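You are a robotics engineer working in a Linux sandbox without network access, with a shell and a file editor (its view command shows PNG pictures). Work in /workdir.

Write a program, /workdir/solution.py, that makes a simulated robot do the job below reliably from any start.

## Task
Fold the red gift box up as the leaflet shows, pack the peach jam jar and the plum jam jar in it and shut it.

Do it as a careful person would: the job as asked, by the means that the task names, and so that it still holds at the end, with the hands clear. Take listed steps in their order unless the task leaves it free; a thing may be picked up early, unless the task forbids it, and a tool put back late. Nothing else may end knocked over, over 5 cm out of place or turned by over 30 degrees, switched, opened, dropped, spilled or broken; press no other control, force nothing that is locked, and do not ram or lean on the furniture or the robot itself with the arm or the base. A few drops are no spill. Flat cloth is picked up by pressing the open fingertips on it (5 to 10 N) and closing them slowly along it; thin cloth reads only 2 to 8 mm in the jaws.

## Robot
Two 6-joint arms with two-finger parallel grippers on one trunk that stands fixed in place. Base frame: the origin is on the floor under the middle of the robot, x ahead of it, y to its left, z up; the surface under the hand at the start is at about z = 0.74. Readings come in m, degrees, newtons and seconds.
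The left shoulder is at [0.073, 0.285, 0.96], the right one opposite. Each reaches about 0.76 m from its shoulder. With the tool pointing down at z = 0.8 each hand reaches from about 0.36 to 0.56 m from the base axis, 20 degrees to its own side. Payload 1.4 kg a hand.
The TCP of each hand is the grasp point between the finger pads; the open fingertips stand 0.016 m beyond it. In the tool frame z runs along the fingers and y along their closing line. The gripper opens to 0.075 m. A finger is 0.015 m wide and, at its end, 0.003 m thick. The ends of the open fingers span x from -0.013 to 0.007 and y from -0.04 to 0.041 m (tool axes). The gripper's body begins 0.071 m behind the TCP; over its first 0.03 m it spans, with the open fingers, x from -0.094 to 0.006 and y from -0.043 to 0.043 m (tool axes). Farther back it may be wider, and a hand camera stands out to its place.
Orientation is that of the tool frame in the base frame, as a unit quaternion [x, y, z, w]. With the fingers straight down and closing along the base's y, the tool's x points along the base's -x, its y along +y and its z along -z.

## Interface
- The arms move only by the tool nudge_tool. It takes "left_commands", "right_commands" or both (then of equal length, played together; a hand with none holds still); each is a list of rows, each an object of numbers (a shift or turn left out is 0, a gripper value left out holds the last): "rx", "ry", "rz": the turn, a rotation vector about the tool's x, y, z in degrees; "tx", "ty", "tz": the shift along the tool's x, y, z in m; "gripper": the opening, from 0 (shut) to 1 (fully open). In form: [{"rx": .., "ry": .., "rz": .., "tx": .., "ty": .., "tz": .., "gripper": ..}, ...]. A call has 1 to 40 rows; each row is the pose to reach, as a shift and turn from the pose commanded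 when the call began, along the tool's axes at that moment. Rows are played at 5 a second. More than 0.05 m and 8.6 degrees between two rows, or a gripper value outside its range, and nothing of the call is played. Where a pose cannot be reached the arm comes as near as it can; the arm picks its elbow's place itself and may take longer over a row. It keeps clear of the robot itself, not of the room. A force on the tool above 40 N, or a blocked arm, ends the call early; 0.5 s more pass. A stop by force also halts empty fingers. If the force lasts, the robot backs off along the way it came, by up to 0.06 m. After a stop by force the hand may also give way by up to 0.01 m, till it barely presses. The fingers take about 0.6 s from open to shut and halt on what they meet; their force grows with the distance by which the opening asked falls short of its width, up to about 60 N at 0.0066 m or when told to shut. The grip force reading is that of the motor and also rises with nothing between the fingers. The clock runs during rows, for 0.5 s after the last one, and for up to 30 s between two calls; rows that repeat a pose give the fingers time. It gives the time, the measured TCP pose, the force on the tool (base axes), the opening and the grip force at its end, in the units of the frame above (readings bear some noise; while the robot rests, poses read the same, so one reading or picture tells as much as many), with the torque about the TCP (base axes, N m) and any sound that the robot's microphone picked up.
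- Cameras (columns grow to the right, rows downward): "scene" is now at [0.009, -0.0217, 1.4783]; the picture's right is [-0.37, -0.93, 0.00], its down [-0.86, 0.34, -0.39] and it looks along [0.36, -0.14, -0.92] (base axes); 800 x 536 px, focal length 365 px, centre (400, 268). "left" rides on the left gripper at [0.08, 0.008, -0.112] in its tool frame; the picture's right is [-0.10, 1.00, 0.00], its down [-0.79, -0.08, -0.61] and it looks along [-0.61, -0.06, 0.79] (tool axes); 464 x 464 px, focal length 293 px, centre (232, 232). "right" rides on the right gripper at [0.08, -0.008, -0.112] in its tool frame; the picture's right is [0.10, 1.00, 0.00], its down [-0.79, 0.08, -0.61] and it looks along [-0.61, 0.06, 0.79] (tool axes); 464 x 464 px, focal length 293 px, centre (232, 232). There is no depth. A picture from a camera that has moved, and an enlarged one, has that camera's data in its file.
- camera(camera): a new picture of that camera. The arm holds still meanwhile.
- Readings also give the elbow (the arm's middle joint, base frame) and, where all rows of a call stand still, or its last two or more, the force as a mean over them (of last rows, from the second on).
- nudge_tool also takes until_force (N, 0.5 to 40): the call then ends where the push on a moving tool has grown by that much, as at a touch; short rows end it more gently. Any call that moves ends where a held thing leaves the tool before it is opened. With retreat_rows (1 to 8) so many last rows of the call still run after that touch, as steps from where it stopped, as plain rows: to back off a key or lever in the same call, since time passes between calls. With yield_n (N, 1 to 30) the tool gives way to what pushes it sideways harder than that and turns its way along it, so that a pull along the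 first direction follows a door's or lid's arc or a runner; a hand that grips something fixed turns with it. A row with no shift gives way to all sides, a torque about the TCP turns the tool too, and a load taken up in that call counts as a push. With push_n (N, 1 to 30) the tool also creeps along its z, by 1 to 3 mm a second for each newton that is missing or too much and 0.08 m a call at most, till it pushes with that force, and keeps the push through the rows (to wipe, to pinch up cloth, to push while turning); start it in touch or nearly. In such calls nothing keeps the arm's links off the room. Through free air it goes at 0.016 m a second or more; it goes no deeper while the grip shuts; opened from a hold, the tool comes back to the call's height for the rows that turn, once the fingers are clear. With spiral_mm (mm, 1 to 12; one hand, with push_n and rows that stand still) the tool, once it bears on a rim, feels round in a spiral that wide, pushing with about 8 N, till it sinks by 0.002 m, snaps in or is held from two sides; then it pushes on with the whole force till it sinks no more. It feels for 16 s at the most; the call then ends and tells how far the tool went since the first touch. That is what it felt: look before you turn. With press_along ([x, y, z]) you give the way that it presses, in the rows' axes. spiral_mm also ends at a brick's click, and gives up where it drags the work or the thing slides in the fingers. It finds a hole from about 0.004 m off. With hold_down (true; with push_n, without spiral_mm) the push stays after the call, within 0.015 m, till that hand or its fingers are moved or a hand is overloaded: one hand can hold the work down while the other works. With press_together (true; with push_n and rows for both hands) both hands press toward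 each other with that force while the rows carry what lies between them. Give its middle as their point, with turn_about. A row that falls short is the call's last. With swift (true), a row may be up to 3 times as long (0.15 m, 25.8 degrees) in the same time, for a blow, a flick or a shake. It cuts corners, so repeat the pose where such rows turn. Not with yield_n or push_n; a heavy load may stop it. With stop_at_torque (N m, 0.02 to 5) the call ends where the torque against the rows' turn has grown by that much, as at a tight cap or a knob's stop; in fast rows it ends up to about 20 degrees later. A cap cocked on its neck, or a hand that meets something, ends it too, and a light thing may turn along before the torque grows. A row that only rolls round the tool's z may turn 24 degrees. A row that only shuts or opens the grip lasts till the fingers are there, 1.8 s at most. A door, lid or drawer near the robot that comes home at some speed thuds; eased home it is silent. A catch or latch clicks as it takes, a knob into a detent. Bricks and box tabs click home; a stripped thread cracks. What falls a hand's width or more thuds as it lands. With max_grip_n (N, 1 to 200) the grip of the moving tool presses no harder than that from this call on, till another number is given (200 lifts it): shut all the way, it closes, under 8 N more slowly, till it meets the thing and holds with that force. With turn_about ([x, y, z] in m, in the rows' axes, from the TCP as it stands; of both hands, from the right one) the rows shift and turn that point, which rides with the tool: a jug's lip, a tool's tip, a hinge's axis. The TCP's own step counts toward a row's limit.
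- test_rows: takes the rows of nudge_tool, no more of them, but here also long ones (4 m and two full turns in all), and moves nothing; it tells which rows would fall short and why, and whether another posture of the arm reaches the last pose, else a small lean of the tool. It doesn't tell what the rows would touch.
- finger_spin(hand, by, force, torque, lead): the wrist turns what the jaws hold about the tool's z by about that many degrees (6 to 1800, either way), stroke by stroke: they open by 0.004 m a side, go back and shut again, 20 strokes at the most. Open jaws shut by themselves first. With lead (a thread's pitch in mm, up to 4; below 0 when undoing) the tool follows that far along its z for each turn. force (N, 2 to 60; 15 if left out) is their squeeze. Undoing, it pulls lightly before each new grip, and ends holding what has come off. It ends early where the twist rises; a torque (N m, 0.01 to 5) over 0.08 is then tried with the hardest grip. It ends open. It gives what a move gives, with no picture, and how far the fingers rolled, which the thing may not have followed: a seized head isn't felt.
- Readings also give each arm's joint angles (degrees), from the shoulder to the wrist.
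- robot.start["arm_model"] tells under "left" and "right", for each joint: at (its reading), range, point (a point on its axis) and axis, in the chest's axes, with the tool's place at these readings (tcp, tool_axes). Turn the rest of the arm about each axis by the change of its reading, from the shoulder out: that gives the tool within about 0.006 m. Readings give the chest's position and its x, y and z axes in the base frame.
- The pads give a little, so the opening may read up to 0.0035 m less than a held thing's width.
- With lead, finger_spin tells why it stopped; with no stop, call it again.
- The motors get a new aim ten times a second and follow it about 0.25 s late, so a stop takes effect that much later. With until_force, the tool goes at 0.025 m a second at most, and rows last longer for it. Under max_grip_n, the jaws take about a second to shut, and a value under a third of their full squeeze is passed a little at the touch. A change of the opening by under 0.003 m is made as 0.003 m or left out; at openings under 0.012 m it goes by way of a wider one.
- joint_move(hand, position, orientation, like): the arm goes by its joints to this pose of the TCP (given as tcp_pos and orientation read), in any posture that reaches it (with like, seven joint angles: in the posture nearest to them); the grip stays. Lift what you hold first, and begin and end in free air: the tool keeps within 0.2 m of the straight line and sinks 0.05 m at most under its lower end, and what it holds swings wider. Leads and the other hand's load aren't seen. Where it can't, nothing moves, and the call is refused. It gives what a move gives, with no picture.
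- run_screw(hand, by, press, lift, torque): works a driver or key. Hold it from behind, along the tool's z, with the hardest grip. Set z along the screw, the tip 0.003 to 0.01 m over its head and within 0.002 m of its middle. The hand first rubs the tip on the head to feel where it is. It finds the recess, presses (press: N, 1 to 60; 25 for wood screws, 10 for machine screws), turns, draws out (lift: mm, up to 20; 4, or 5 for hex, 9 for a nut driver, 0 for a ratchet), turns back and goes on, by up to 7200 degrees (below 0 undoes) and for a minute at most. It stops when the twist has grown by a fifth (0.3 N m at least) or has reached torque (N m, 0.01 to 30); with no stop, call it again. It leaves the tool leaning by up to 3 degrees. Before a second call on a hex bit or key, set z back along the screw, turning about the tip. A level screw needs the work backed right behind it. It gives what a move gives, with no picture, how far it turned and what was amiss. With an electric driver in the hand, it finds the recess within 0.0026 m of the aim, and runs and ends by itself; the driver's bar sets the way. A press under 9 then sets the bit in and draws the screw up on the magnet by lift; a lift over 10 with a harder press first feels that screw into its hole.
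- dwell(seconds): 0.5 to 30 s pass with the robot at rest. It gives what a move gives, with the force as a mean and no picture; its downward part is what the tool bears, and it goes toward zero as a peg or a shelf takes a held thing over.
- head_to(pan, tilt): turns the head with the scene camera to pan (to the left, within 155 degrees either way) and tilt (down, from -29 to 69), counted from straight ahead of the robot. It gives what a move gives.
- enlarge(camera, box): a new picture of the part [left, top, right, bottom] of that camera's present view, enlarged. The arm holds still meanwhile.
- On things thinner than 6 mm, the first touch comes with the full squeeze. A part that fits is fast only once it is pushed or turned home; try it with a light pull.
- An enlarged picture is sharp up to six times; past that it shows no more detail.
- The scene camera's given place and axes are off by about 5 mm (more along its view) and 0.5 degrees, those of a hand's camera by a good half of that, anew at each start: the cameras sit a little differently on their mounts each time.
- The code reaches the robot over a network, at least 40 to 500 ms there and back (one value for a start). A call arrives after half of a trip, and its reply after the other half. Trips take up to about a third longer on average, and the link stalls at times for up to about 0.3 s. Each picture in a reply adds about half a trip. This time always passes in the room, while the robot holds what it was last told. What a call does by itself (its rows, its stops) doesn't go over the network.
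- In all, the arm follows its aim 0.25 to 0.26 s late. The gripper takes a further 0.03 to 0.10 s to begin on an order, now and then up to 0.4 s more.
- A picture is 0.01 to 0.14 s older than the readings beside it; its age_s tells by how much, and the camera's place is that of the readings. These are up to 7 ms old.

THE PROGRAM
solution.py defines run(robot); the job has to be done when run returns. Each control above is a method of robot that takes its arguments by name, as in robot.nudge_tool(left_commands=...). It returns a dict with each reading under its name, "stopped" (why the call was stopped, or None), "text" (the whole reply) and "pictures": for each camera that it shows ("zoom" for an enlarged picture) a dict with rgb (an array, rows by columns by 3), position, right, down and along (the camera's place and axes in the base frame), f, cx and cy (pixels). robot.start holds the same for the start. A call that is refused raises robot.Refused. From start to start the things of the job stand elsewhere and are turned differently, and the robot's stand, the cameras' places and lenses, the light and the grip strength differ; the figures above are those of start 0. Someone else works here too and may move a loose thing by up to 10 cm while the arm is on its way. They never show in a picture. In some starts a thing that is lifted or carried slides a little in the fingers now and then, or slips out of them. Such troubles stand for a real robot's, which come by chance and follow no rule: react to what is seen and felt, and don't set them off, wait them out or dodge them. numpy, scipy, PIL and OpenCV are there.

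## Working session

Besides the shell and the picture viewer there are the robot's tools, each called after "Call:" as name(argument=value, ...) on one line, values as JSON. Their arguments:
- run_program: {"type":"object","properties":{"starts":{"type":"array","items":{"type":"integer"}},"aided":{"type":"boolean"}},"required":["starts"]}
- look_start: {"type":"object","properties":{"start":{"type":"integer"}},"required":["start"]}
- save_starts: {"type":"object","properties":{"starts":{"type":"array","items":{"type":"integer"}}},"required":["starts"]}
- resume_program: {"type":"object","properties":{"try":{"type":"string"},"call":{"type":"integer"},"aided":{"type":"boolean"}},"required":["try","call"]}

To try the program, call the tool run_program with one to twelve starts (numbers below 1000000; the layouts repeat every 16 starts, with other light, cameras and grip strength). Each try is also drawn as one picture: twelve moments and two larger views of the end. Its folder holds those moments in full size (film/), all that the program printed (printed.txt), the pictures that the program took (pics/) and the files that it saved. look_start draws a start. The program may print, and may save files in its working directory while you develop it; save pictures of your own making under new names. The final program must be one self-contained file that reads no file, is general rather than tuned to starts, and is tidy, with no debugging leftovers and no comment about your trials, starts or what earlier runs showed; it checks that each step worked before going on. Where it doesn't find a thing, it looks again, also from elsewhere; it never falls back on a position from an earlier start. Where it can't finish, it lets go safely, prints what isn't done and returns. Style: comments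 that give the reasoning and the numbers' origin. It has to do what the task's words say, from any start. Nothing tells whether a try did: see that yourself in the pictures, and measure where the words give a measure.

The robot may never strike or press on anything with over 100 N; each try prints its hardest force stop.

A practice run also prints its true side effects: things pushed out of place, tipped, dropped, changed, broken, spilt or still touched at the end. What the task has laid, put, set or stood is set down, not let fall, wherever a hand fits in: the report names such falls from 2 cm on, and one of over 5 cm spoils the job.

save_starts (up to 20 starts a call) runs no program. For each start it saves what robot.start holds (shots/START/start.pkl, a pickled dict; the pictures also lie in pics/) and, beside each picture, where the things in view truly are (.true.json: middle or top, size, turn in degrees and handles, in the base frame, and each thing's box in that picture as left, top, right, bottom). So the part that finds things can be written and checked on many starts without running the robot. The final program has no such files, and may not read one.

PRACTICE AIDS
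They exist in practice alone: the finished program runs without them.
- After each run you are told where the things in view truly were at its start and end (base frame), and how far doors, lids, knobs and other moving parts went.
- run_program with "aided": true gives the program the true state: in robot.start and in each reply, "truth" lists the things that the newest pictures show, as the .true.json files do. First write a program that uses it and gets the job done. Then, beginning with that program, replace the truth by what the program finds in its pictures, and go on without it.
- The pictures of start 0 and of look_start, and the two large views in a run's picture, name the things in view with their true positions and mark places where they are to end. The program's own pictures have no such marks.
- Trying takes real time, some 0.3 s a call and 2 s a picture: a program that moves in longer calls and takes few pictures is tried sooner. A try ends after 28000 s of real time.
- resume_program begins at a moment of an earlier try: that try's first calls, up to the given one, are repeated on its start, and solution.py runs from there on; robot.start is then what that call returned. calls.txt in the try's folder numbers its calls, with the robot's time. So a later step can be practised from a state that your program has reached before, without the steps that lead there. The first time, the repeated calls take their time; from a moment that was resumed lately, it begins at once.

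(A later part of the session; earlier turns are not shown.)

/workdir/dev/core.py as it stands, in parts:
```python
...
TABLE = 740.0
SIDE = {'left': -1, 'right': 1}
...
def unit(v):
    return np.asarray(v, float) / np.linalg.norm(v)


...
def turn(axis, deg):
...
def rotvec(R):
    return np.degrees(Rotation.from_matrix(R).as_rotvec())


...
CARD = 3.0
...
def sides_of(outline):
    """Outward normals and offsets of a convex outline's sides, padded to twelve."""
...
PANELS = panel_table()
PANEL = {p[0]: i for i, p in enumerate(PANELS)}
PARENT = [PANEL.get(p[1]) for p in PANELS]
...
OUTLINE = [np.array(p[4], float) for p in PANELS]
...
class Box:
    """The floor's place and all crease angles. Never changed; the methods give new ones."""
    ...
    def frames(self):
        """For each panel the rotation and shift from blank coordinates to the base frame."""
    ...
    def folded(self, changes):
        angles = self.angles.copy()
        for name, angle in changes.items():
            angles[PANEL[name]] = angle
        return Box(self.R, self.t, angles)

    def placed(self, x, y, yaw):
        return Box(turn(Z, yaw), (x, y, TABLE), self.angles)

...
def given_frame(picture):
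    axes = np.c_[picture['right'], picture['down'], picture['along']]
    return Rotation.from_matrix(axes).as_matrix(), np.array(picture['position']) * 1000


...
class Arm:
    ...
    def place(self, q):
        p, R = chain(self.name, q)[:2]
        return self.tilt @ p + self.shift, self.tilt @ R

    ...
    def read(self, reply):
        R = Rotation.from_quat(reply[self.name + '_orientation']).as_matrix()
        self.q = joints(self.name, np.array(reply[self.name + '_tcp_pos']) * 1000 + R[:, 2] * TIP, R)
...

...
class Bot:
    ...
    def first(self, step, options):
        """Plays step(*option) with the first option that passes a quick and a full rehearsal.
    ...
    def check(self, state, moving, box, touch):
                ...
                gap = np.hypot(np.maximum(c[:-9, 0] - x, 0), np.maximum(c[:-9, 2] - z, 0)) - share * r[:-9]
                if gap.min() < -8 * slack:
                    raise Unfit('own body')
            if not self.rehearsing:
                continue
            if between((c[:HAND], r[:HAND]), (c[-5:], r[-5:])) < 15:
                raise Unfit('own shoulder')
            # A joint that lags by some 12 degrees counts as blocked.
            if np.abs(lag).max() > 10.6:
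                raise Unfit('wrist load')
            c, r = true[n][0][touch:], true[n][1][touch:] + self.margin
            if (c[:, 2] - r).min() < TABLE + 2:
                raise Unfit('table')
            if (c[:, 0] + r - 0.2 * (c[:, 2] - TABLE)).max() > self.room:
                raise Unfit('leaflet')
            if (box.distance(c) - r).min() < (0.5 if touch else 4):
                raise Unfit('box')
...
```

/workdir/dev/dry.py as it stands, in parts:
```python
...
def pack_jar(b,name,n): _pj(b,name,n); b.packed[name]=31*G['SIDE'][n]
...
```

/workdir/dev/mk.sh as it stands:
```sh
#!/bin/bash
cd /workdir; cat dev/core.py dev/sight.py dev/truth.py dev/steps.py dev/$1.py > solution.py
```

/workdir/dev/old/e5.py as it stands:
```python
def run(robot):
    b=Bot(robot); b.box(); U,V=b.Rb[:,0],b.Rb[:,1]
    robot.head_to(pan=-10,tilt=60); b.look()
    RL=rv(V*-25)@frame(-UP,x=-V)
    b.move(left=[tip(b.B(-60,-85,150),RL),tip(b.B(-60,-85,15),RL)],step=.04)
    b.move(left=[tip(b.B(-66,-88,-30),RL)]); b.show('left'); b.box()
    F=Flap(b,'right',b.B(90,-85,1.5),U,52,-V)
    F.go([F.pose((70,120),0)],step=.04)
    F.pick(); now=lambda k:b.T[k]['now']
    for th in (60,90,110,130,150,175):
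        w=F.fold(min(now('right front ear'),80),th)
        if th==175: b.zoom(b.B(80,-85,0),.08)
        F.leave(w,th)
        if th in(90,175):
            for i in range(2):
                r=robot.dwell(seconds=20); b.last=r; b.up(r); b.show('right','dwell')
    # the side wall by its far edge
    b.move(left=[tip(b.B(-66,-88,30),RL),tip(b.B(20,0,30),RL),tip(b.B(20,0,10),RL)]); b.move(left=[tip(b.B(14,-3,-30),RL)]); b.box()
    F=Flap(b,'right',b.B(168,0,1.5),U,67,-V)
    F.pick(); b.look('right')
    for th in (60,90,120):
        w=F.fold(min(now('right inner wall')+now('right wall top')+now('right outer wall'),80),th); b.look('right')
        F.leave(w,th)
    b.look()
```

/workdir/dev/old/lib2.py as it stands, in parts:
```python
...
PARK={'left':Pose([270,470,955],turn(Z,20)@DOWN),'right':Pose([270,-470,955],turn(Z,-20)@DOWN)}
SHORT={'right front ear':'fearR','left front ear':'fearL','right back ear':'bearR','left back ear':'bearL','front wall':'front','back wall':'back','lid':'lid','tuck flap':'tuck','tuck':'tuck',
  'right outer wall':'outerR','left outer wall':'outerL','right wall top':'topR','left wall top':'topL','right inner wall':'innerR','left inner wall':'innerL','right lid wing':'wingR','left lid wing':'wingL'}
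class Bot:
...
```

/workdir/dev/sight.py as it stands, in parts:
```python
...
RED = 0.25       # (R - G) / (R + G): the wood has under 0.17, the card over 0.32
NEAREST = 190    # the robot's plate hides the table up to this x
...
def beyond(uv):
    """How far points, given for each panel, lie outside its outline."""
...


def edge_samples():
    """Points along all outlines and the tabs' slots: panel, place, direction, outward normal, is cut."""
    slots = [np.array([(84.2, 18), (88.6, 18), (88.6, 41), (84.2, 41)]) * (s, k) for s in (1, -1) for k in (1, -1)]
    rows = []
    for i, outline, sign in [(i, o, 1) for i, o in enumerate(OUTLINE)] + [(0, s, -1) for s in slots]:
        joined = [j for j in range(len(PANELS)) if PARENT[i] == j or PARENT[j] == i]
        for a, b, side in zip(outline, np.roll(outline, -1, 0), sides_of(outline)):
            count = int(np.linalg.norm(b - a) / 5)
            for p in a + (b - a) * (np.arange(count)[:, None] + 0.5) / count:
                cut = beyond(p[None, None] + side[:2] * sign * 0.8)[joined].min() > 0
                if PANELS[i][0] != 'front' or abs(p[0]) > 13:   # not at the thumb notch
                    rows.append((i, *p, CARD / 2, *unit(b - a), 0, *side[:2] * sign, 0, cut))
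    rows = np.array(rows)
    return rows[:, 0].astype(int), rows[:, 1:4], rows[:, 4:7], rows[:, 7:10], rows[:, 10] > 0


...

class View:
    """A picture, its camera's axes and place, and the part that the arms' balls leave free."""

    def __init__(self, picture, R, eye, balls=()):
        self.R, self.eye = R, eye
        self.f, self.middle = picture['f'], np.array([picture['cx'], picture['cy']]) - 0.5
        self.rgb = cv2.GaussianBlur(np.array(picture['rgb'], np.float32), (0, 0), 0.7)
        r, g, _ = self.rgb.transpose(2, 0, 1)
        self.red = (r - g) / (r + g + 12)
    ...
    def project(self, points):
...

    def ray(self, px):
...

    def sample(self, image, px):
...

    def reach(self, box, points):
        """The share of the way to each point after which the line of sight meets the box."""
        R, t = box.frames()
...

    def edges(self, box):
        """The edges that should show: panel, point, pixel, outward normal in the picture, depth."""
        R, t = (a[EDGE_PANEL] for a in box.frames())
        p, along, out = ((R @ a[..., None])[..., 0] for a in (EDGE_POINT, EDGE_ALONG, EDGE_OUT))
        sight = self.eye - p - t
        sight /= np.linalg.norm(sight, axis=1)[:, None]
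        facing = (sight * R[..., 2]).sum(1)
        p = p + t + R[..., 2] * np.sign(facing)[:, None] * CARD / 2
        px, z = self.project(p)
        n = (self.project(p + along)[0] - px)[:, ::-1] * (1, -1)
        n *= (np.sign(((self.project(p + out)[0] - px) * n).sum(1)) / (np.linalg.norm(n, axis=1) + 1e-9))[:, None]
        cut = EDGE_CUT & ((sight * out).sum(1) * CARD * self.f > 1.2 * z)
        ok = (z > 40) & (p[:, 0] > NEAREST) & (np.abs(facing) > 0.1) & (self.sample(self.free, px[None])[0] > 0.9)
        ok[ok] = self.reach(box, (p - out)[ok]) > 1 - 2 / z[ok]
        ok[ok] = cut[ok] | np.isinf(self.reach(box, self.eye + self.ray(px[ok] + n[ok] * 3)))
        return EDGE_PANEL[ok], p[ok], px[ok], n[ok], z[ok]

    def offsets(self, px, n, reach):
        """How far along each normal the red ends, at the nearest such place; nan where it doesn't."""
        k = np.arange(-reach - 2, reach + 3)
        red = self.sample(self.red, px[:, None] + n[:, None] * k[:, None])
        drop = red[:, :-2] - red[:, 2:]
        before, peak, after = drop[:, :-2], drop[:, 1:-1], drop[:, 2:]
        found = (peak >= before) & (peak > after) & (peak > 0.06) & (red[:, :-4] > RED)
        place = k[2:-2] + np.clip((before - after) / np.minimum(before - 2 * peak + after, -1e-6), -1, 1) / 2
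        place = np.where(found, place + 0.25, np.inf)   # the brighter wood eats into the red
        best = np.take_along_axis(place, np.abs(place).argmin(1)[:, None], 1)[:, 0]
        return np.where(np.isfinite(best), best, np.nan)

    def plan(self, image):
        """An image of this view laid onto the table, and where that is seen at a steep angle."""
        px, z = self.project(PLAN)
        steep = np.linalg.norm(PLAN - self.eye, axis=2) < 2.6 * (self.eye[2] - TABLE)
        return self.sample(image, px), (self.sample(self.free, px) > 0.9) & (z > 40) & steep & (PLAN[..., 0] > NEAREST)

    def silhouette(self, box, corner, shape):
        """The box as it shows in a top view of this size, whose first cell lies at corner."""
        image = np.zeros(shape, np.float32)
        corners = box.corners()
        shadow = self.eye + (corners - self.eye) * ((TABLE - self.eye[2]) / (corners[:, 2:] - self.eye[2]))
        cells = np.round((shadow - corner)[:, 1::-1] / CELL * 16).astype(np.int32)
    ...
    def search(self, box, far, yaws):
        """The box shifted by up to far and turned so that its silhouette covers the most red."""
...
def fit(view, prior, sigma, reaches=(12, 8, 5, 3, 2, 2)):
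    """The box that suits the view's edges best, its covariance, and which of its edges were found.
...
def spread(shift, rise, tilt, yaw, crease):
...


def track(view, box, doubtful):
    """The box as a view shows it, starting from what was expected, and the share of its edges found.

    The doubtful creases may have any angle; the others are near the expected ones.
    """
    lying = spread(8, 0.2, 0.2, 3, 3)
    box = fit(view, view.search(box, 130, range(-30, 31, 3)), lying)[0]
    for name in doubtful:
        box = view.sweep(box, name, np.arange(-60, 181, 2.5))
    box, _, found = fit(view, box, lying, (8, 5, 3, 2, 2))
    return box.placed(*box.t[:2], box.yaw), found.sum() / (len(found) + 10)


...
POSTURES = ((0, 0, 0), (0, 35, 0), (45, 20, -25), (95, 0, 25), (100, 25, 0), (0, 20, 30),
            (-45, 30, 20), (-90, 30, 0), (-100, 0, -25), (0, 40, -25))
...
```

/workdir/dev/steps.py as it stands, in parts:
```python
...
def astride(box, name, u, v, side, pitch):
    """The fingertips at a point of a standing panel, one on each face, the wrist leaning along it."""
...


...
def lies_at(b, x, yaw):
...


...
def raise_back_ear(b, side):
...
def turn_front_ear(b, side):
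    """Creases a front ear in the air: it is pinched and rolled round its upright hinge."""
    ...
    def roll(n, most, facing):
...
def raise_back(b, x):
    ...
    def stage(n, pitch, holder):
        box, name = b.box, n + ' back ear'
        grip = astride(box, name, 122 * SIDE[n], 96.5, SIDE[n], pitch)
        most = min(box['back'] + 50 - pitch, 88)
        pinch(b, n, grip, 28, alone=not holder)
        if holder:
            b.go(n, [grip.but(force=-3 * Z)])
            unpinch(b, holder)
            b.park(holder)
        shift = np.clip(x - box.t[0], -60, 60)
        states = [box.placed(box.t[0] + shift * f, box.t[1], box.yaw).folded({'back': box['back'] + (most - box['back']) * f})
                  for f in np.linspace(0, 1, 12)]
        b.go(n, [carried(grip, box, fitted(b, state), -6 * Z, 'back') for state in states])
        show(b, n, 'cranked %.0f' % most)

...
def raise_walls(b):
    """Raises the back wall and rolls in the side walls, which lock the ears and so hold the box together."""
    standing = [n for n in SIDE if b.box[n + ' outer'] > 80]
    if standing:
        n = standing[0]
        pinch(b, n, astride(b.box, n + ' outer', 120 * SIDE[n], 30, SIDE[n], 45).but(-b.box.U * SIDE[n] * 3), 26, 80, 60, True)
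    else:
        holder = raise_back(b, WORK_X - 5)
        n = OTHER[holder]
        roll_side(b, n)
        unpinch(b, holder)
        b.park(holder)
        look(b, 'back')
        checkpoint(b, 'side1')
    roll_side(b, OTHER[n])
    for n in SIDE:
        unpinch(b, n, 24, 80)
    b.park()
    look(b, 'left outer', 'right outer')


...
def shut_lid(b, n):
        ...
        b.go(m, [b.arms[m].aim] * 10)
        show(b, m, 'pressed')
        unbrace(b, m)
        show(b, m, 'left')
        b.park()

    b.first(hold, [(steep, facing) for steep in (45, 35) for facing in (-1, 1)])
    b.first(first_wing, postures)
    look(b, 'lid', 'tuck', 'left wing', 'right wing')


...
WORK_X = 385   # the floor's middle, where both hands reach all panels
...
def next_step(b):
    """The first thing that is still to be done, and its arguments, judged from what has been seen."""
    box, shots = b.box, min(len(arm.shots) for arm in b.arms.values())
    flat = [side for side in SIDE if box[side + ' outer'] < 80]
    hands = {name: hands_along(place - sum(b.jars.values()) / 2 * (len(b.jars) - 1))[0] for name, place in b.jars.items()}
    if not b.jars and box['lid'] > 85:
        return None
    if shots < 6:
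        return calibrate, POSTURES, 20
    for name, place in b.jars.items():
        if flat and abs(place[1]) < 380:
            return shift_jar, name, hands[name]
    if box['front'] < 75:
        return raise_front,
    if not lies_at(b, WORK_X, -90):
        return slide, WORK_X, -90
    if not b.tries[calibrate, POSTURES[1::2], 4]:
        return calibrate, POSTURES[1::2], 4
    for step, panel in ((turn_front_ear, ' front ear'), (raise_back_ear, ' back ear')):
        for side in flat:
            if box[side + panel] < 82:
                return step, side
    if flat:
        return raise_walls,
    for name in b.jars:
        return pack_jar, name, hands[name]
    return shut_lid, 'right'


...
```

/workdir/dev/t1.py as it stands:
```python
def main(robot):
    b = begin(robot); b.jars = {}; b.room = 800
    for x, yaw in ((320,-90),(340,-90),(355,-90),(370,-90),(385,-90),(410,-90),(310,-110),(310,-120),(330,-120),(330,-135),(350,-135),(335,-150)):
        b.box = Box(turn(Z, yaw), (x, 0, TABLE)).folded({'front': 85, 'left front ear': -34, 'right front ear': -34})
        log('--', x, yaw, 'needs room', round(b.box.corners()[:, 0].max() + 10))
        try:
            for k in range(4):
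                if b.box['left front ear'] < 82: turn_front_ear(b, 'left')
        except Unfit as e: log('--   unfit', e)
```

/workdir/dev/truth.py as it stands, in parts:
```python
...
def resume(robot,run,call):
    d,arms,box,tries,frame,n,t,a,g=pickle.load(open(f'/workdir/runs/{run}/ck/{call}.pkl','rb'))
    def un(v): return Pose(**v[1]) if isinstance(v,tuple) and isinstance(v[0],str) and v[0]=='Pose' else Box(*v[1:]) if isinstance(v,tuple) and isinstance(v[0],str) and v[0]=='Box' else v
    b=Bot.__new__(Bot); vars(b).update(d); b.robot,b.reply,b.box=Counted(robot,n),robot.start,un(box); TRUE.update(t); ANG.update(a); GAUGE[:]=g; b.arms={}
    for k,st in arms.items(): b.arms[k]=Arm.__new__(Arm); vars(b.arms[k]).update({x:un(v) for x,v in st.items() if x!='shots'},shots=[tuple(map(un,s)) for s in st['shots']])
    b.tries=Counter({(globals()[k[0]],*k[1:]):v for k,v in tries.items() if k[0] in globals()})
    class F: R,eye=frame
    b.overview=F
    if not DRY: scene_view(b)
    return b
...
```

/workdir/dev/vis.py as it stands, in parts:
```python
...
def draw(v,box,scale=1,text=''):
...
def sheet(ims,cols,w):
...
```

```bash
cd /workdir && python3 - <<'E'
s=open('dev/steps.py').read()
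a=s.index("    if not lies_at(b, WORK_X, -90):"); b=s.index("    if flat:\n        return raise_walls")
s=s[:a]+'''    front_ears = [side for side in flat if box[side + ' front ear'] < 82]
    # With the leaflet near, the front wall is so close to the robot that each ear is turned away first.
    yaw = -90 + 45 * SIDE[front_ears[0]] if front_ears and b.room < 640 else -90
    if not lies_at(b, WORK_X, yaw):
        return slide, WORK_X, yaw
    if not b.tries[calibrate, POSTURES[1::2], 4]:
        return calibrate, POSTURES[1::2], 4
    if front_ears:
        return turn_front_ear, front_ears[0]
    for side in flat:
        if box[side + ' back ear'] < 82:
            return raise_back_ear, side
'''+s[b:]
s=s.replace("if flat and abs(place[1]) < 380:","if flat and abs(place[1]) < 420:")
open('dev/steps.py','w').write(s)
E
cat > dev/dryall.sh <<'E'
#!/bin/bash
cd /workdir; export OMP_NUM_THREADS=1
echo ${@:-0 1 2 3 4 5 6 7 8 9 10 11 12 13 14 15} | tr ' ' '\n' | xargs -P2 -I{} sh -c 'python3 dev/dry.py {} > /tmp/dry{}.txt 2>&1'
for s in ${@:-0 1 2 3 4 5 6 7 8 9 10 11 12 13 14 15}; do echo "$s: $(grep '^Error\|TOO LONG' /tmp/dry$s.txt | cut -c1-150) $(grep '^--' /tmp/dry$s.txt | awk '{print $2}' | sed 's/shift_jar_.*/J/; s/calibrate/C/; s/raise_front/F/; s/slide/S/; s/turn_front_ear.*/e/; s/raise_back_ear.*/b/; s/raise_walls/W/; s/pack_jar.*/P/; s/shut_lid.*/L/; s/side1//' | tr -d '\n') $(tail -1 /tmp/dry$s.txt)"; done
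E
chmod +x dev/dryall.sh; dev/mk.sh all; dev/dryall.sh
```

```text
0:  CJFFFSCeSeSbWPPLdone rows 2585 calls 233 sim~ 726.7 cpu 16
1:  CJFFFSCeeeebWPPLdone rows 2679 calls 242 sim~ 753.6000000000001 cpu 16
2:  CJJFFFSCeeeebWPPLdone rows 2716 calls 250 sim~ 768.2 cpu 18
3:  CJFFFSCeSeSbWPPLdone rows 2570 calls 233 sim~ 723.7 cpu 15
4:  CJJFSCeeeebbWPPLdone rows 2601 calls 244 sim~ 739.8000000000001 cpu 15
5:  CJJFFFSCeeeebWPPLdone rows 2714 calls 250 sim~ 767.8000000000001 cpu 23
6:  CJJFSCeSeSbbWPPLdone rows 2476 calls 233 sim~ 704.9000000000001 cpu 12
7:  CJFSCeeeebbWPPLdone rows 2596 calls 239 sim~ 734.3000000000001 cpu 16
8:  CJJFFFSCeeeebWPPLdone rows 2740 calls 250 sim~ 773.0 cpu 28
9:  CJJFFFSCeSeSbWPPLdone rows 2595 calls 239 sim~ 734.1 cpu 16
10:  CJJFFFSCeeeebWPPLdone rows 2701 calls 250 sim~ 765.2 cpu 23
11:  CJJFFFFSCeeeebWPPLdone rows 2764 calls 256 sim~ 783.2 cpu 24
12:  CJJFSCeeeebbWPPLdone rows 2631 calls 243 sim~ 744.9000000000001 cpu 15
13:  CJJFFFFSCeeeebWPPLdone rows 2754 calls 256 sim~ 781.2 cpu 22
14: Error Unfit('other arm') ['run', 'main', 'work', 'trouble', 'work', 'raise_front', 'raise_back_ear', 'raise_panel'] 485 CJF rows 286 calls 25 sim~ 79.7 cpu 11
15:  CJJFSCeeeebbWPPLdone rows 2591 calls 243 sim~ 736.9000000000001 cpu 15
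```

```bash
cd /workdir && export OMP_NUM_THREADS=1; tail -n 4 /tmp/dry14.txt | cut -c1-400; WHY=raise_front python3 dev/dry.py 14 | grep '^WHY' | head -44 | awk 'NR%2==0' | cut -c1-210
```

```text
-- raise_front [374.  66.] 176 
    no {'raise_panel.work:wrist load': 13, 'raise_panel.work:other arm': 15, 'raise_panel.work:out of reach': 44, 'raise_panel.work:own body': 8, 'raise_panel.work:joint limit': 16}

rows 286 calls 25 sim~ 79.7 cpu 11
WHY quick wrist load  [  2.  -0.  -1.  -3. -11.   3.] tip [  25. -104.   10.] [ 1.  5.  3.  6. -2.  1.] tip [25. 20.  6.] [('lift_edge', 1149), ('braced', 1107)] {}
WHY quick wrist load  [  2.  -0.  -1.  -4. -11.   3.] tip [  25. -104.   13.] [ 1.  5.  3.  6. -2.  1.] tip [25. 20.  6.] [('lift_edge', 1149), ('braced', 1107)] {}
WHY quick wrist load  [  2.  -0.  -1.  -3. -11.   3.] tip [  25. -104.   11.] [ 1.  5.  3.  6. -2.  1.] tip [25. 20.  6.] [('lift_edge', 1149), ('braced', 1107)] {}
WHY quick wrist load  [  2.  -0.  -1.  -4. -11.   3.] tip [  25. -104.   14.] [ 1.  5.  3.  6. -2.  1.] tip [25. 20.  6.] [('lift_edge', 1149), ('braced', 1107)] {}
WHY quick wrist load  [  2.  -0.  -1.  -3. -11.   3.] tip [  25. -105.    9.] [ 1.  5.  3.  6. -2.  1.] tip [25. 20.  6.] [('lift_edge', 1149), ('braced', 1107)] {}
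WHY quick wrist load  [  2.  -1.  -1.  -4. -11.   3.] tip [  25. -104.   17.] [ 1.  5.  3.  6. -2.  1.] tip [25. 20.  6.] [('lift_edge', 1149), ('braced', 1107)] {}
WHY quick wrist load  [  2.  -0.  -1.  -3. -11.   3.] tip [  25. -104.   10.] [1. 5. 3. 4. 1. 0.] tip [25. 20.  6.] [('lift_edge', 1149), ('braced', 1107)] {}
WHY quick wrist load  [  2.  -0.  -1.  -4. -11.   3.] tip [  25. -104.   13.] [1. 5. 3. 4. 1. 0.] tip [25. 20.  6.] [('lift_edge', 1149), ('braced', 1107)] {}
WHY quick wrist load  [  2.  -0.  -1.  -3. -11.   3.] tip [  25. -104.   11.] [1. 5. 3. 4. 1. 0.] tip [25. 20.  6.] [('lift_edge', 1149), ('braced', 1107)] {}
WHY quick wrist load  [  2.  -0.  -1.  -4. -11.   3.] tip [  25. -104.   14.] [1. 5. 3. 4. 1. 0.] tip [25. 20.  6.] [('lift_edge', 1149), ('braced', 1107)] {}
WHY quick wrist load  [  2.  -0.  -1.  -3. -11.   3.] tip [  25. -105.    9.] [1. 5. 3. 4. 1. 0.] tip [25. 20.  6.] [('lift_edge', 1149), ('braced', 1107)] {}
WHY quick wrist load  [  2.  -1.  -1.  -4. -11.   3.] tip [  25. -104.   17.] [1. 5. 3. 4. 1. 0.] tip [25. 20.  6.] [('lift_edge', 1149), ('braced', 1107)] {}
WHY quick wrist load  [  2.  -0.  -1.  -3. -11.   3.] tip [  25. -104.   10.] [ 1.  5.  2. -0.  3. -0.] tip [25. 20.  6.] [('lift_edge', 1149), ('braced', 1107)] {}
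WHY quick wrist load  [  2.  -0.  -1.  -4. -11.   3.] tip [  25. -104.   13.] [ 1.  5.  2. -0.  3. -1.] tip [25. 20.  6.] [('lift_edge', 1149), ('braced', 1107)] {}
WHY quick wrist load  [  2.  -0.  -1.  -3. -11.   3.] tip [  25. -104.   11.] [ 1.  5.  2. -0.  3. -0.] tip [25. 20.  6.] [('lift_edge', 1149), ('braced', 1107)] {}
WHY quick wrist load  [  2.  -0.  -1.  -4. -11.   3.] tip [  25. -104.   14.] [ 1.  5.  2. -0.  3. -1.] tip [25. 20.  6.] [('lift_edge', 1149), ('braced', 1107)] {}
WHY quick wrist load  [  2.  -0.  -1.  -3. -11.   3.] tip [  25. -105.    9.] [ 1.  5.  2. -0.  3. -0.] tip [25. 20.  6.] [('lift_edge', 1149), ('braced', 1107)] {}
WHY quick wrist load  [  2.  -1.  -1.  -4. -11.   3.] tip [  25. -104.   17.] [ 1.  5.  2. -0.  3. -1.] tip [25. 20.  6.] [('lift_edge', 1149), ('braced', 1107)] {}
WHY quick wrist load  [  2.  -0.  -1.  -3. -11.   3.] tip [  25. -104.   10.] [ 1.  5.  2.  1.  8. -1.] tip [25. 20.  4.] [('lift_edge', 1149), ('braced', 1107)] {}
WHY quick wrist load  [  2.  -0.  -1.  -4. -11.   3.] tip [  25. -104.   13.] [ 1.  5.  2.  1.  8. -1.] tip [25. 20.  4.] [('lift_edge', 1149), ('braced', 1107)] {}
WHY quick wrist load  [  2.  -0.  -1.  -3. -11.   3.] tip [  25. -104.   11.] [ 1.  5.  2.  1.  8. -1.] tip [25. 20.  4.] [('lift_edge', 1149), ('braced', 1107)] {}
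WHY quick wrist load  [  2.  -0.  -1.  -4. -11.   3.] tip [  25. -104.   14.] [ 1.  5.  2.  1.  8. -1.] tip [25. 20.  4.] [('lift_edge', 1149), ('braced', 1107)] {}Exception ignored on flushing sys.stdout:
BrokenPipeError: [Errno 32] Broken pipe
```

```bash
cd /workdir && sed -i 's/np.abs(lag).max() > 10.6/np.abs(lag).max() > 11.4/' dev/core.py && dev/mk.sh all && dev/dryall.sh 14 10 8 1 && cat > /tmp/tt.py <<'E'
exec(open('/workdir/dev/vis.py').read())
import glob
def load(f):
    p=json.load(open(f.replace('.png','.json'))); p['rgb']=cv2.imread(f)[...,::-1]; return p
# scene correction from the flat blank in run 046
f=sorted(glob.glob('/workdir/runs/04[0-6]_start2/pics/*scene.png'))
ims=[]
base={'front':85,'left front ear':89,'right front ear':89,'left back ear':90,'right back ear':90,'back':84,'left outer':90,'right outer':90,'left top':81,'right top':81,'left inner':99,'right inner':99}
for f,st,doubt in (('053_start2/pics/245_zoom',base,['left outer','right outer']),('053_start2/pics/264_zoom',base,[]),('057_start2/pics/317_zoom',dict(base,lid=90,tuck=90,**{'left wing':92,'right wing':92}),['lid','tuck','left wing','right wing']),
   ('049_start2/pics/087_scene',{'front':89},['front','left front ear','right front ear']),('049_start2/pics/116_scene',{'front':89,'left front ear':91,'right front ear':-34},['left front ear','right front ear']),('049_start2/pics/171_scene',{'front':89,'left front ear':91,'right front ear':91},['left back ear','right back ear'])):
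    p=load('/workdir/runs/'+f+'.png'); v=View(p,*given_frame(p)); t=time.time()
    bx,sh=track(v,Box(turn(Z,-90),(385,0,TABLE)).folded(st),doubt); print(f,'%.2f %.1fs'%(sh,time.time()-t),bx.t,round(bx.yaw,1),{k:round(bx[k]) for k in PANEL if abs(bx[k])>2})
    im=draw(v,bx,1 if 'zoom' in f else 2); ims.append(im if 'zoom' in f else im[200:800,450:1150])
sheet(ims,3,520)
E
OMP_NUM_THREADS=1 python3 /tmp/tt.py
```

```text
14:  CJFSCeeeebbWPPLdone rows 2544 calls 236 sim~ 721.2 cpu 14
10:  CJJFSSCeeeebbWPPLdone rows 2680 calls 250 sim~ 761.0 cpu 15
8:  CJJFSSCeeeebbWPPLdone rows 2664 calls 249 sim~ 756.9000000000001 cpu 15
1:  CJFFFSCeeeebWPPLdone rows 2676 calls 242 sim~ 753.0 cpu 14
053_start2/pics/245_zoom 0.64 0.7s [414.3   3.3 740. ] -90.1 {'front': 82, 'back': 89, 'left front ear': 93, 'left back ear': 92, 'left outer': 89, 'left top': 80, 'left inner': 99, 'right front ear': 93, 'right back ear': 91, 'right outer': 89, 'right top': 80, 'right inner': 99}
053_start2/pics/264_zoom 0.65 0.2s [413.3   4.7 740. ] -90.7 {'front': 83, 'back': 89, 'left front ear': 93, 'left back ear': 92, 'left outer': 89, 'left top': 80, 'left inner': 99, 'right front ear': 89, 'right back ear': 90, 'right outer': 89, 'right top': 80, 'right inner': 99}
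057_start2/pics/317_zoom 0.76 1.0s [415.4   6.8 740. ] -95.0 {'front': 83, 'back': 92, 'lid': 65, 'tuck': 73, 'left front ear': 92, 'left back ear': 91, 'left outer': 89, 'left top': 81, 'left inner': 99, 'left wing': 85, 'right front ear': 89, 'right back ear': 90, 'right outer': 90, 'right top': 81, 'right inner': 99, 'right wing': 92}
049_start2/pics/087_scene 0.88 1.1s [389.8   1.5 740. ] -90.6 {'front': 139, 'left front ear': -61, 'right front ear': -55}
049_start2/pics/116_scene 0.93 0.8s [391.1   2.5 740. ] -91.1 {'front': 84, 'left front ear': 180, 'right front ear': -35}
049_start2/pics/171_scene 0.96 0.9s [390.9   1.1 740. ] -89.3 {'front': 85, 'left front ear': 91, 'left back ear': 140, 'right front ear': 91, 'right back ear': 140}
```

View /workdir/pics/m.png

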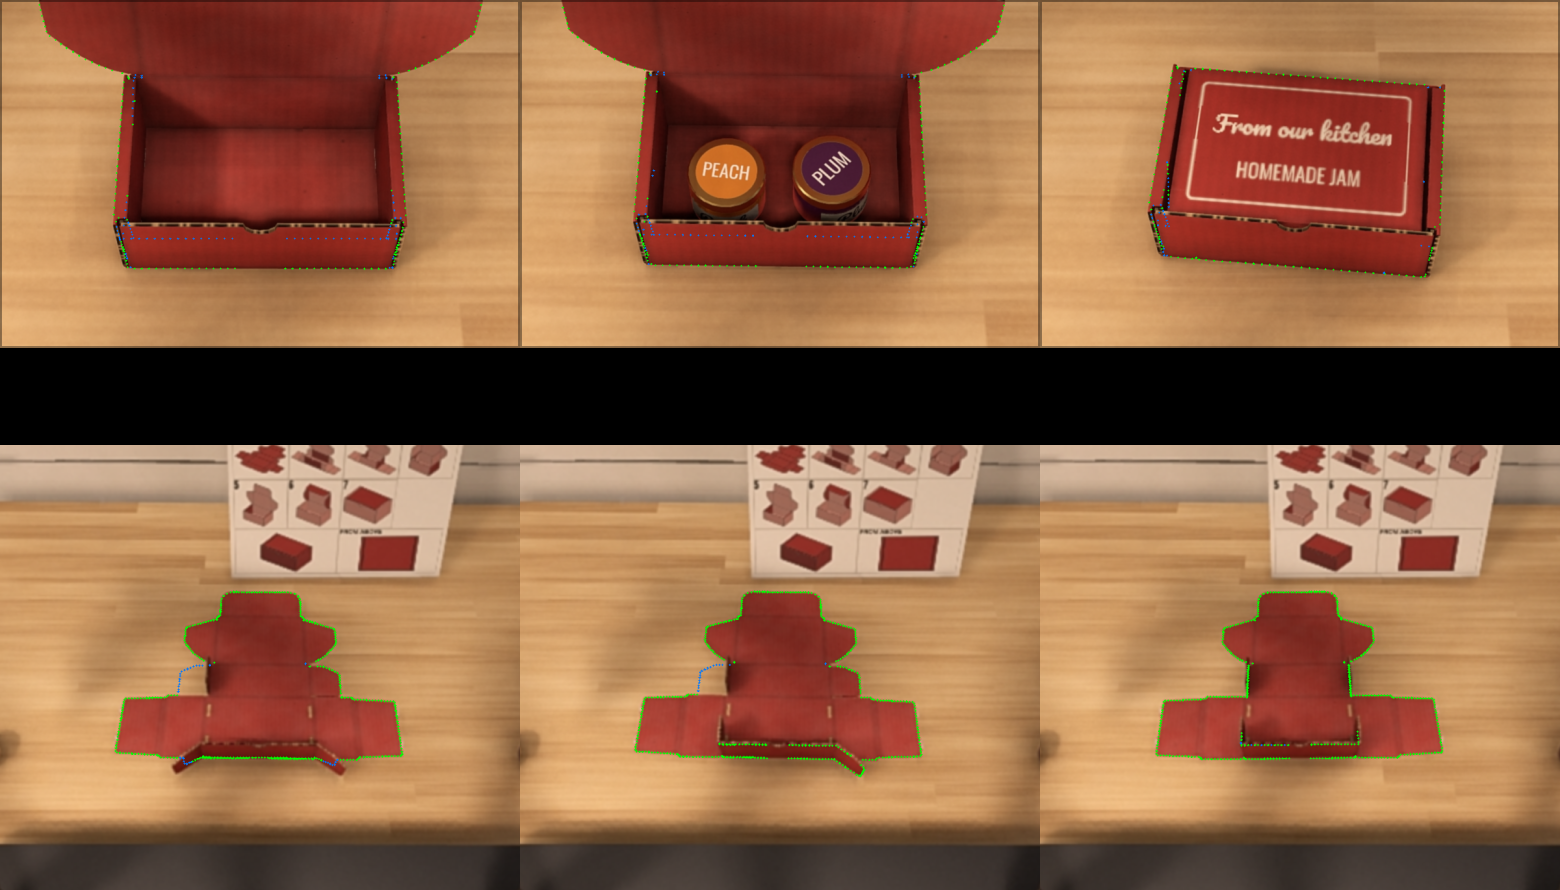

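```bash
cd /workdir && python3 - <<'E'
s=open('dev/sight.py').read()
a=s.index('    def edges(self, box):'); b=s.index('    def plan(self')
s=s[:a]+'''    def edges(self, box):
        """The places where the red should end: panel, point, pixel, direction away from the red, depth.

        A cut edge that faces the camera is a brown stripe, which has such a place on either side.
        """
        R, t = (a[EDGE_PANEL] for a in box.frames())
        p, along, out = ((R @ a[..., None])[..., 0] for a in (EDGE_POINT, EDGE_ALONG, EDGE_OUT))
        sight = self.eye - p - t
        sight /= np.linalg.norm(sight, axis=1)[:, None]
        facing = (sight * R[..., 2]).sum(1)
        near = R[..., 2] * np.sign(facing)[:, None] * CARD / 2
        p = p + t + near
        px, z = self.project(p)
        stripe = (EDGE_KIND == CUT) & ((sight * out).sum(1) * CARD * self.f > 1.2 * z)
        painted = (EDGE_KIND == PRINT) & (facing < -0.3)
        n = (self.project(p + along)[0] - px)[:, ::-1] * (1, -1)
        away = self.project(p + out - near * stripe[:, None])[0] - px
        n *= (np.sign((away * n).sum(1)) / (np.linalg.norm(n, axis=1) + 1e-9))[:, None]
        ok = (z > 40) & (p[:, 0] > NEAREST) & (self.sample(self.free, px[None])[0] > 0.9)
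        ok &= stripe | painted | (EDGE_KIND != PRINT) & (np.abs(facing) > 0.1)
        ok[ok] = self.reach(box, (p - out)[ok]) > 1 - 2 / z[ok]
        outline = ok & ~stripe & ~painted
        ok[outline] = ~self.covered(box, (px + n * 3)[outline])
        twice = ok & stripe
        panel, p = np.r_[EDGE_PANEL[ok], EDGE_PANEL[twice]], np.r_[p[ok], (p - 2 * near)[twice]]
        n, (px, z) = np.r_[n[ok], -n[twice]], self.project(p)
        ok = np.r_[stripe[ok], stripe[twice]]
        ok[ok] = ~self.covered(box, (px - n * 2)[ok])
        return panel[~ok], p[~ok], px[~ok], n[~ok], z[~ok]

    def covered(self, box, px):
        return np.isfinite(self.reach(box, self.eye + self.ray(px)))

    def offsets(self, px, n, reach):
        """How far along each direction the red ends, at the nearest such place; nan where it doesn't."""
        k = np.arange(-reach - 2, reach + 3)
        line, aside = px[:, None] + n[:, None] * k[:, None], n[:, None, ::-1] * (2, -2)
        red = sum(self.sample(self.red, line + aside * i) for i in (-1, 0, 1)) / 3
        drop = red[:, :-2] - red[:, 2:]
        before, peak, after = drop[:, :-2], drop[:, 1:-1], drop[:, 2:]
        found = (peak >= before) & (peak > after) & (peak > 0.05) & (red[:, :-4] > RED)
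        place = k[2:-2] + np.clip((before - after) / np.minimum(before - 2 * peak + after, -1e-6), -1, 1) / 2
        place = np.where(found, place + 0.25, np.inf)   # the brighter wood eats into the red
        best = np.take_along_axis(place, np.abs(place).argmin(1)[:, None], 1)[:, 0]
        return np.where(np.isfinite(best), best, np.nan)

'''+s[b:]
a=s.index('def edge_samples'); b=s.index('class View')
s=s[:a]+'''FOLD, CUT, PRINT = range(3)


def edge_samples():
    """Points along the outlines, the tabs' slots and the frame that is printed on the lid.

    Each has its panel, its place, its direction, the direction away from the red, and its kind.
    """

    def rectangle(u0, u1, v0, v1):
        return np.array([(u0, v0), (u1, v0), (u1, v1), (u0, v1)], float)

    lines = [(i, outline, 1, CUT) for i, outline in enumerate(OUTLINE)]
    lines += [(0, rectangle(84.2, 88.6, 18, 41) * (s, k), -1, CUT) for s in (1, -1) for k in (1, -1)]
    lines += [(PANEL['lid'], rectangle(-FU - w, FU + w, FV0 - w, FV1 + w), -w, PRINT) for w in (1, -1)]
    rows = []
    for i, outline, sign, kind in lines:
        joined = [j for j in range(len(PANELS)) if PARENT[i] == j or PARENT[j] == i]
        for a, b, side in zip(outline, np.roll(outline, -1, 0), sides_of(outline)):
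            count = int(np.linalg.norm(b - a) / 5)
            for p in a + (b - a) * (np.arange(count)[:, None] + 0.5) / count:
                fold = beyond(p[None, None] + side[:2] * sign * 0.8)[joined].min() <= 0
                if PANELS[i][0] != 'front' or abs(p[0]) > 13:   # not at the thumb notch
                    rows.append((i, *p, CARD / 2, *unit(b - a), 0, *side[:2] * sign, 0, FOLD if fold else kind))
    rows = np.array(rows)
    return rows[:, 0].astype(int), rows[:, 1:4], rows[:, 4:7], rows[:, 7:10], rows[:, 10]


FU, FV0, FV1 = 72, 135, 224
EDGE_PANEL, EDGE_POINT, EDGE_ALONG, EDGE_OUT, EDGE_KIND = edge_samples()


'''+s[b:]
s=s.replace("np.arange(-60, 181, 2.5))","np.arange(-50 if 'ear' in name else -5, 106, 2.5))")
open('dev/sight.py','w').write(s)
s=open('/tmp/tt.py').read()
s=s.replace("ims=[]\n","""ims=[]
p=load('/workdir/runs/049_start2/pics/171_scene.png'); v=View(p,*given_frame(p))
b0=Box(turn(Z,-89.3),(391,1,TABLE)).folded({'front':85,'left front ear':90,'right front ear':90,'left back ear':92,'right back ear':92})
seen,_,fo=fit(v,b0,spread(15,8,.7,4,.01)); tb=seen.placed(*seen.t[:2],seen.yaw); Q=tb.R@seen.R.T; FR=Q@v.R,tb.t+Q@(v.eye-seen.t); print(seen.t,rotvec(Q))
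""").replace("v=View(p,*given_frame(p)); t=time","v=View(p,*FR); t=time").replace("{'front':89}","{'front':89,'left back ear':92,'left front ear':-34,'right front ear':-34}").replace("'right front ear':-34},['left front ear'","'right front ear':-34,'left back ear':92},['left front ear'")
s+='''
p=load('/workdir/runs/057_start2/pics/317_zoom.png'); v=View(p,*FR)
bx=Box(turn(Z,-95),(410,6,TABLE)).folded(dict(base,lid=92,tuck=90,**{'left wing':92,'right wing':92})); bx=v.search(bx,40,range(-4,5,2)); bx=fit(v,bx,spread(8,.2,.2,3,1))[0]
g=np.dstack([*np.meshgrid(np.arange(-100,100,.25),np.arange(115,245,.25)),np.zeros((520,800))]); R,t=bx.frames(); P=g@R[3].T+t[3]
red=v.sample(v.red,v.project(P)[0]); print('u',[round(-100+.25*(a+red[200:320].mean(0)[a:a+80].argmin()),1) for a in (80,640)],'v',[round(115+.25*(a+red[:,300:500].mean(1)[a:a+50].argmin()),1) for a in (55,405)],bx.t,bx['back'],bx['lid'])
'''
open('/tmp/tt.py','w').write(s)
E
OMP_NUM_THREADS=1 python3 /tmp/tt.py | sed 's/left /L/g; s/right /R/g; s/front ear/FE/g; s/back ear/BE/g'
```

```text
[390.4   1.  741.3] [-0.2 -0.3 -0. ]
053_start2/pics/245_zoom 0.68 0.4s [413.6   3.5 740. ] -90.1 {'front': 89, 'back': 89, 'LFE': 92, 'LBE': 93, 'Louter': 89, 'Ltop': 80, 'Linner': 99, 'RFE': 92, 'RBE': 93, 'Router': 89, 'Rtop': 80, 'Rinner': 99}
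053_start2/pics/264_zoom 0.67 0.2s [412.6   5.  740. ] -90.6 {'front': 89, 'back': 89, 'LFE': 93, 'LBE': 93, 'Louter': 89, 'Ltop': 80, 'Linner': 99, 'RFE': 91, 'RBE': 94, 'Router': 89, 'Rtop': 80, 'Rinner': 99}
057_start2/pics/317_zoom 0.33 0.6s [413.    7.5 740. ] -93.0 {'front': 89, 'back': 84, 'lid': 43, 'tuck': 78, 'LFE': 89, 'LBE': 90, 'Louter': 89, 'Ltop': 81, 'Linner': 99, 'Lwing': 97, 'RFE': 89, 'RBE': 92, 'Router': 89, 'Rtop': 83, 'Rinner': 101, 'Rwing': 93}
049_start2/pics/087_scene 0.95 0.8s [390.5   1.2 740. ] -90.5 {'front': 84, 'LFE': -37, 'LBE': 92, 'RFE': -37}
049_start2/pics/116_scene 0.97 0.6s [390.6   2.5 740. ] -91.1 {'front': 85, 'LFE': 95, 'LBE': 92, 'RFE': -35}
049_start2/pics/171_scene 0.96 0.6s [390.5   1.  740. ] -89.3 {'front': 85, 'LFE': 91, 'LBE': 105, 'RFE': 91, 'RBE': 105}
u [np.float64(-69.8), np.float64(71.5)] v [np.float64(128.8), np.float64(223.2)] [414.9   8.1 740. ] 82.41759093807948 91.96255858171648
```

```bash
cd /workdir && cat > /tmp/t2.py <<'E'
src=open('/tmp/tt.py').read()
exec(src[:src.index("for f,st,doubt")])
p=load('/workdir/runs/057_start2/pics/317_zoom.png'); v=View(p,*FR)
bx=Box(turn(Z,-94),(413,7,TABLE)).folded(dict(base,back=89,front=89,lid=92,tuck=90,**{'left wing':92,'right wing':92})); bx=fit(v,bx,spread(8,.2,.2,3,.2))[0]
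g=np.dstack([*np.meshgrid(np.arange(-100,100,.25),np.arange(115,245,.25)),np.zeros((520,800))]); R,t=bx.frames(); P=g@R[3].T+t[3]
red=v.sample(v.red,v.project(P)[0]); print('u',[round(-100+.25*(a+red[200:320].mean(0)[a:a+80].argmin()),1) for a in (80,640)],'v',[round(115+.25*(a+red[:,300:500].mean(1)[a:a+50].argmin()),1) for a in (55,405)],bx.t,bx['back'],bx['lid'])
sheet([draw(v,bx,2)[150:900,250:1350]],1,1100)
E
OMP_NUM_THREADS=1 python3 /tmp/t2.py; grep "CHECKPOINT\|^left" runs/057_start2/log.txt | cut -c1-250
```

```text
[390.4   1.  741.3] [-0.2 -0.3 -0. ]
u [np.float64(-71.8), np.float64(71.0)] v [np.float64(135.5), np.float64(224.5)] [412.5   7.4 740. ] 89.664440547969 92.24681822505946
left l t646 tip [-42.8 -51.   90.8] err [-0.8 -0.4 -2.7] F [-0.9 -0.8 -0.4] w66.3/0 | front=89 LI=99 LO=90 LT=81 LW=100 lid=92 RFE=90 RI=98 RO=90 RT=81 RW=103 tuck=88 | box [-3.  2.] -4 0
CHECKPOINT shut 057_start2 call 266 t 654.6 | [409.   8.] -95 LFE=90 LI=99 LO=90 LT=81 RFE=90 RO=90 RT=81
```

View /workdir/pics/m.png

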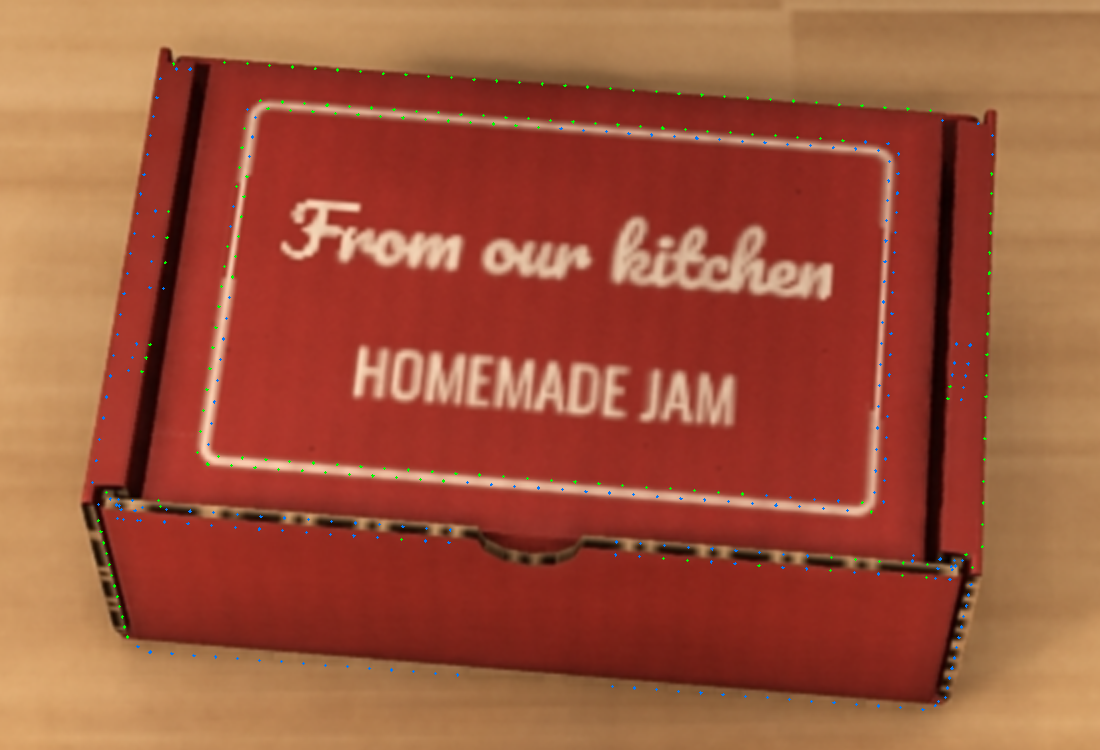

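```bash
cd /workdir && python3 - <<'E'
s=open('dev/steps.py').read()
s=s.replace("grip = astride(box, name, 122 * SIDE[n], 96.5, SIDE[n], pitch)","grip = astride(box.folded({name: 91}), name, 122 * SIDE[n], 96.5, SIDE[n], pitch)")
open('dev/steps.py','w').write(s)
s=open('dev/sight.py').read()
s=s.replace("rectangle(-FU - w, FU + w, FV0 - w, FV1 + w)","rectangle(-71.3 - w, 71.3 + w, 135.2 - w, 223.8 + w)").replace("FU, FV0, FV1 = 72, 135, 224\n","")
open('dev/sight.py','w').write(s)
E
dev/mk.sh all; dev/dryall.sh 2 3; head -3 solution.py; nproc; free -m | head -2
```

```text
2:  CJJFFFSCeeeebWPPLdone rows 2715 calls 250 sim~ 768.0 cpu 16
3:  CJFFFSCeSeSbWPPLdone rows 2569 calls 233 sim~ 723.5000000000001 cpu 13
import re
from collections import Counter
from functools import cached_property, lru_cache
2
               total        used        free      shared  buff/cache   available
Mem:            3984         296        3595          13         313        3687
```

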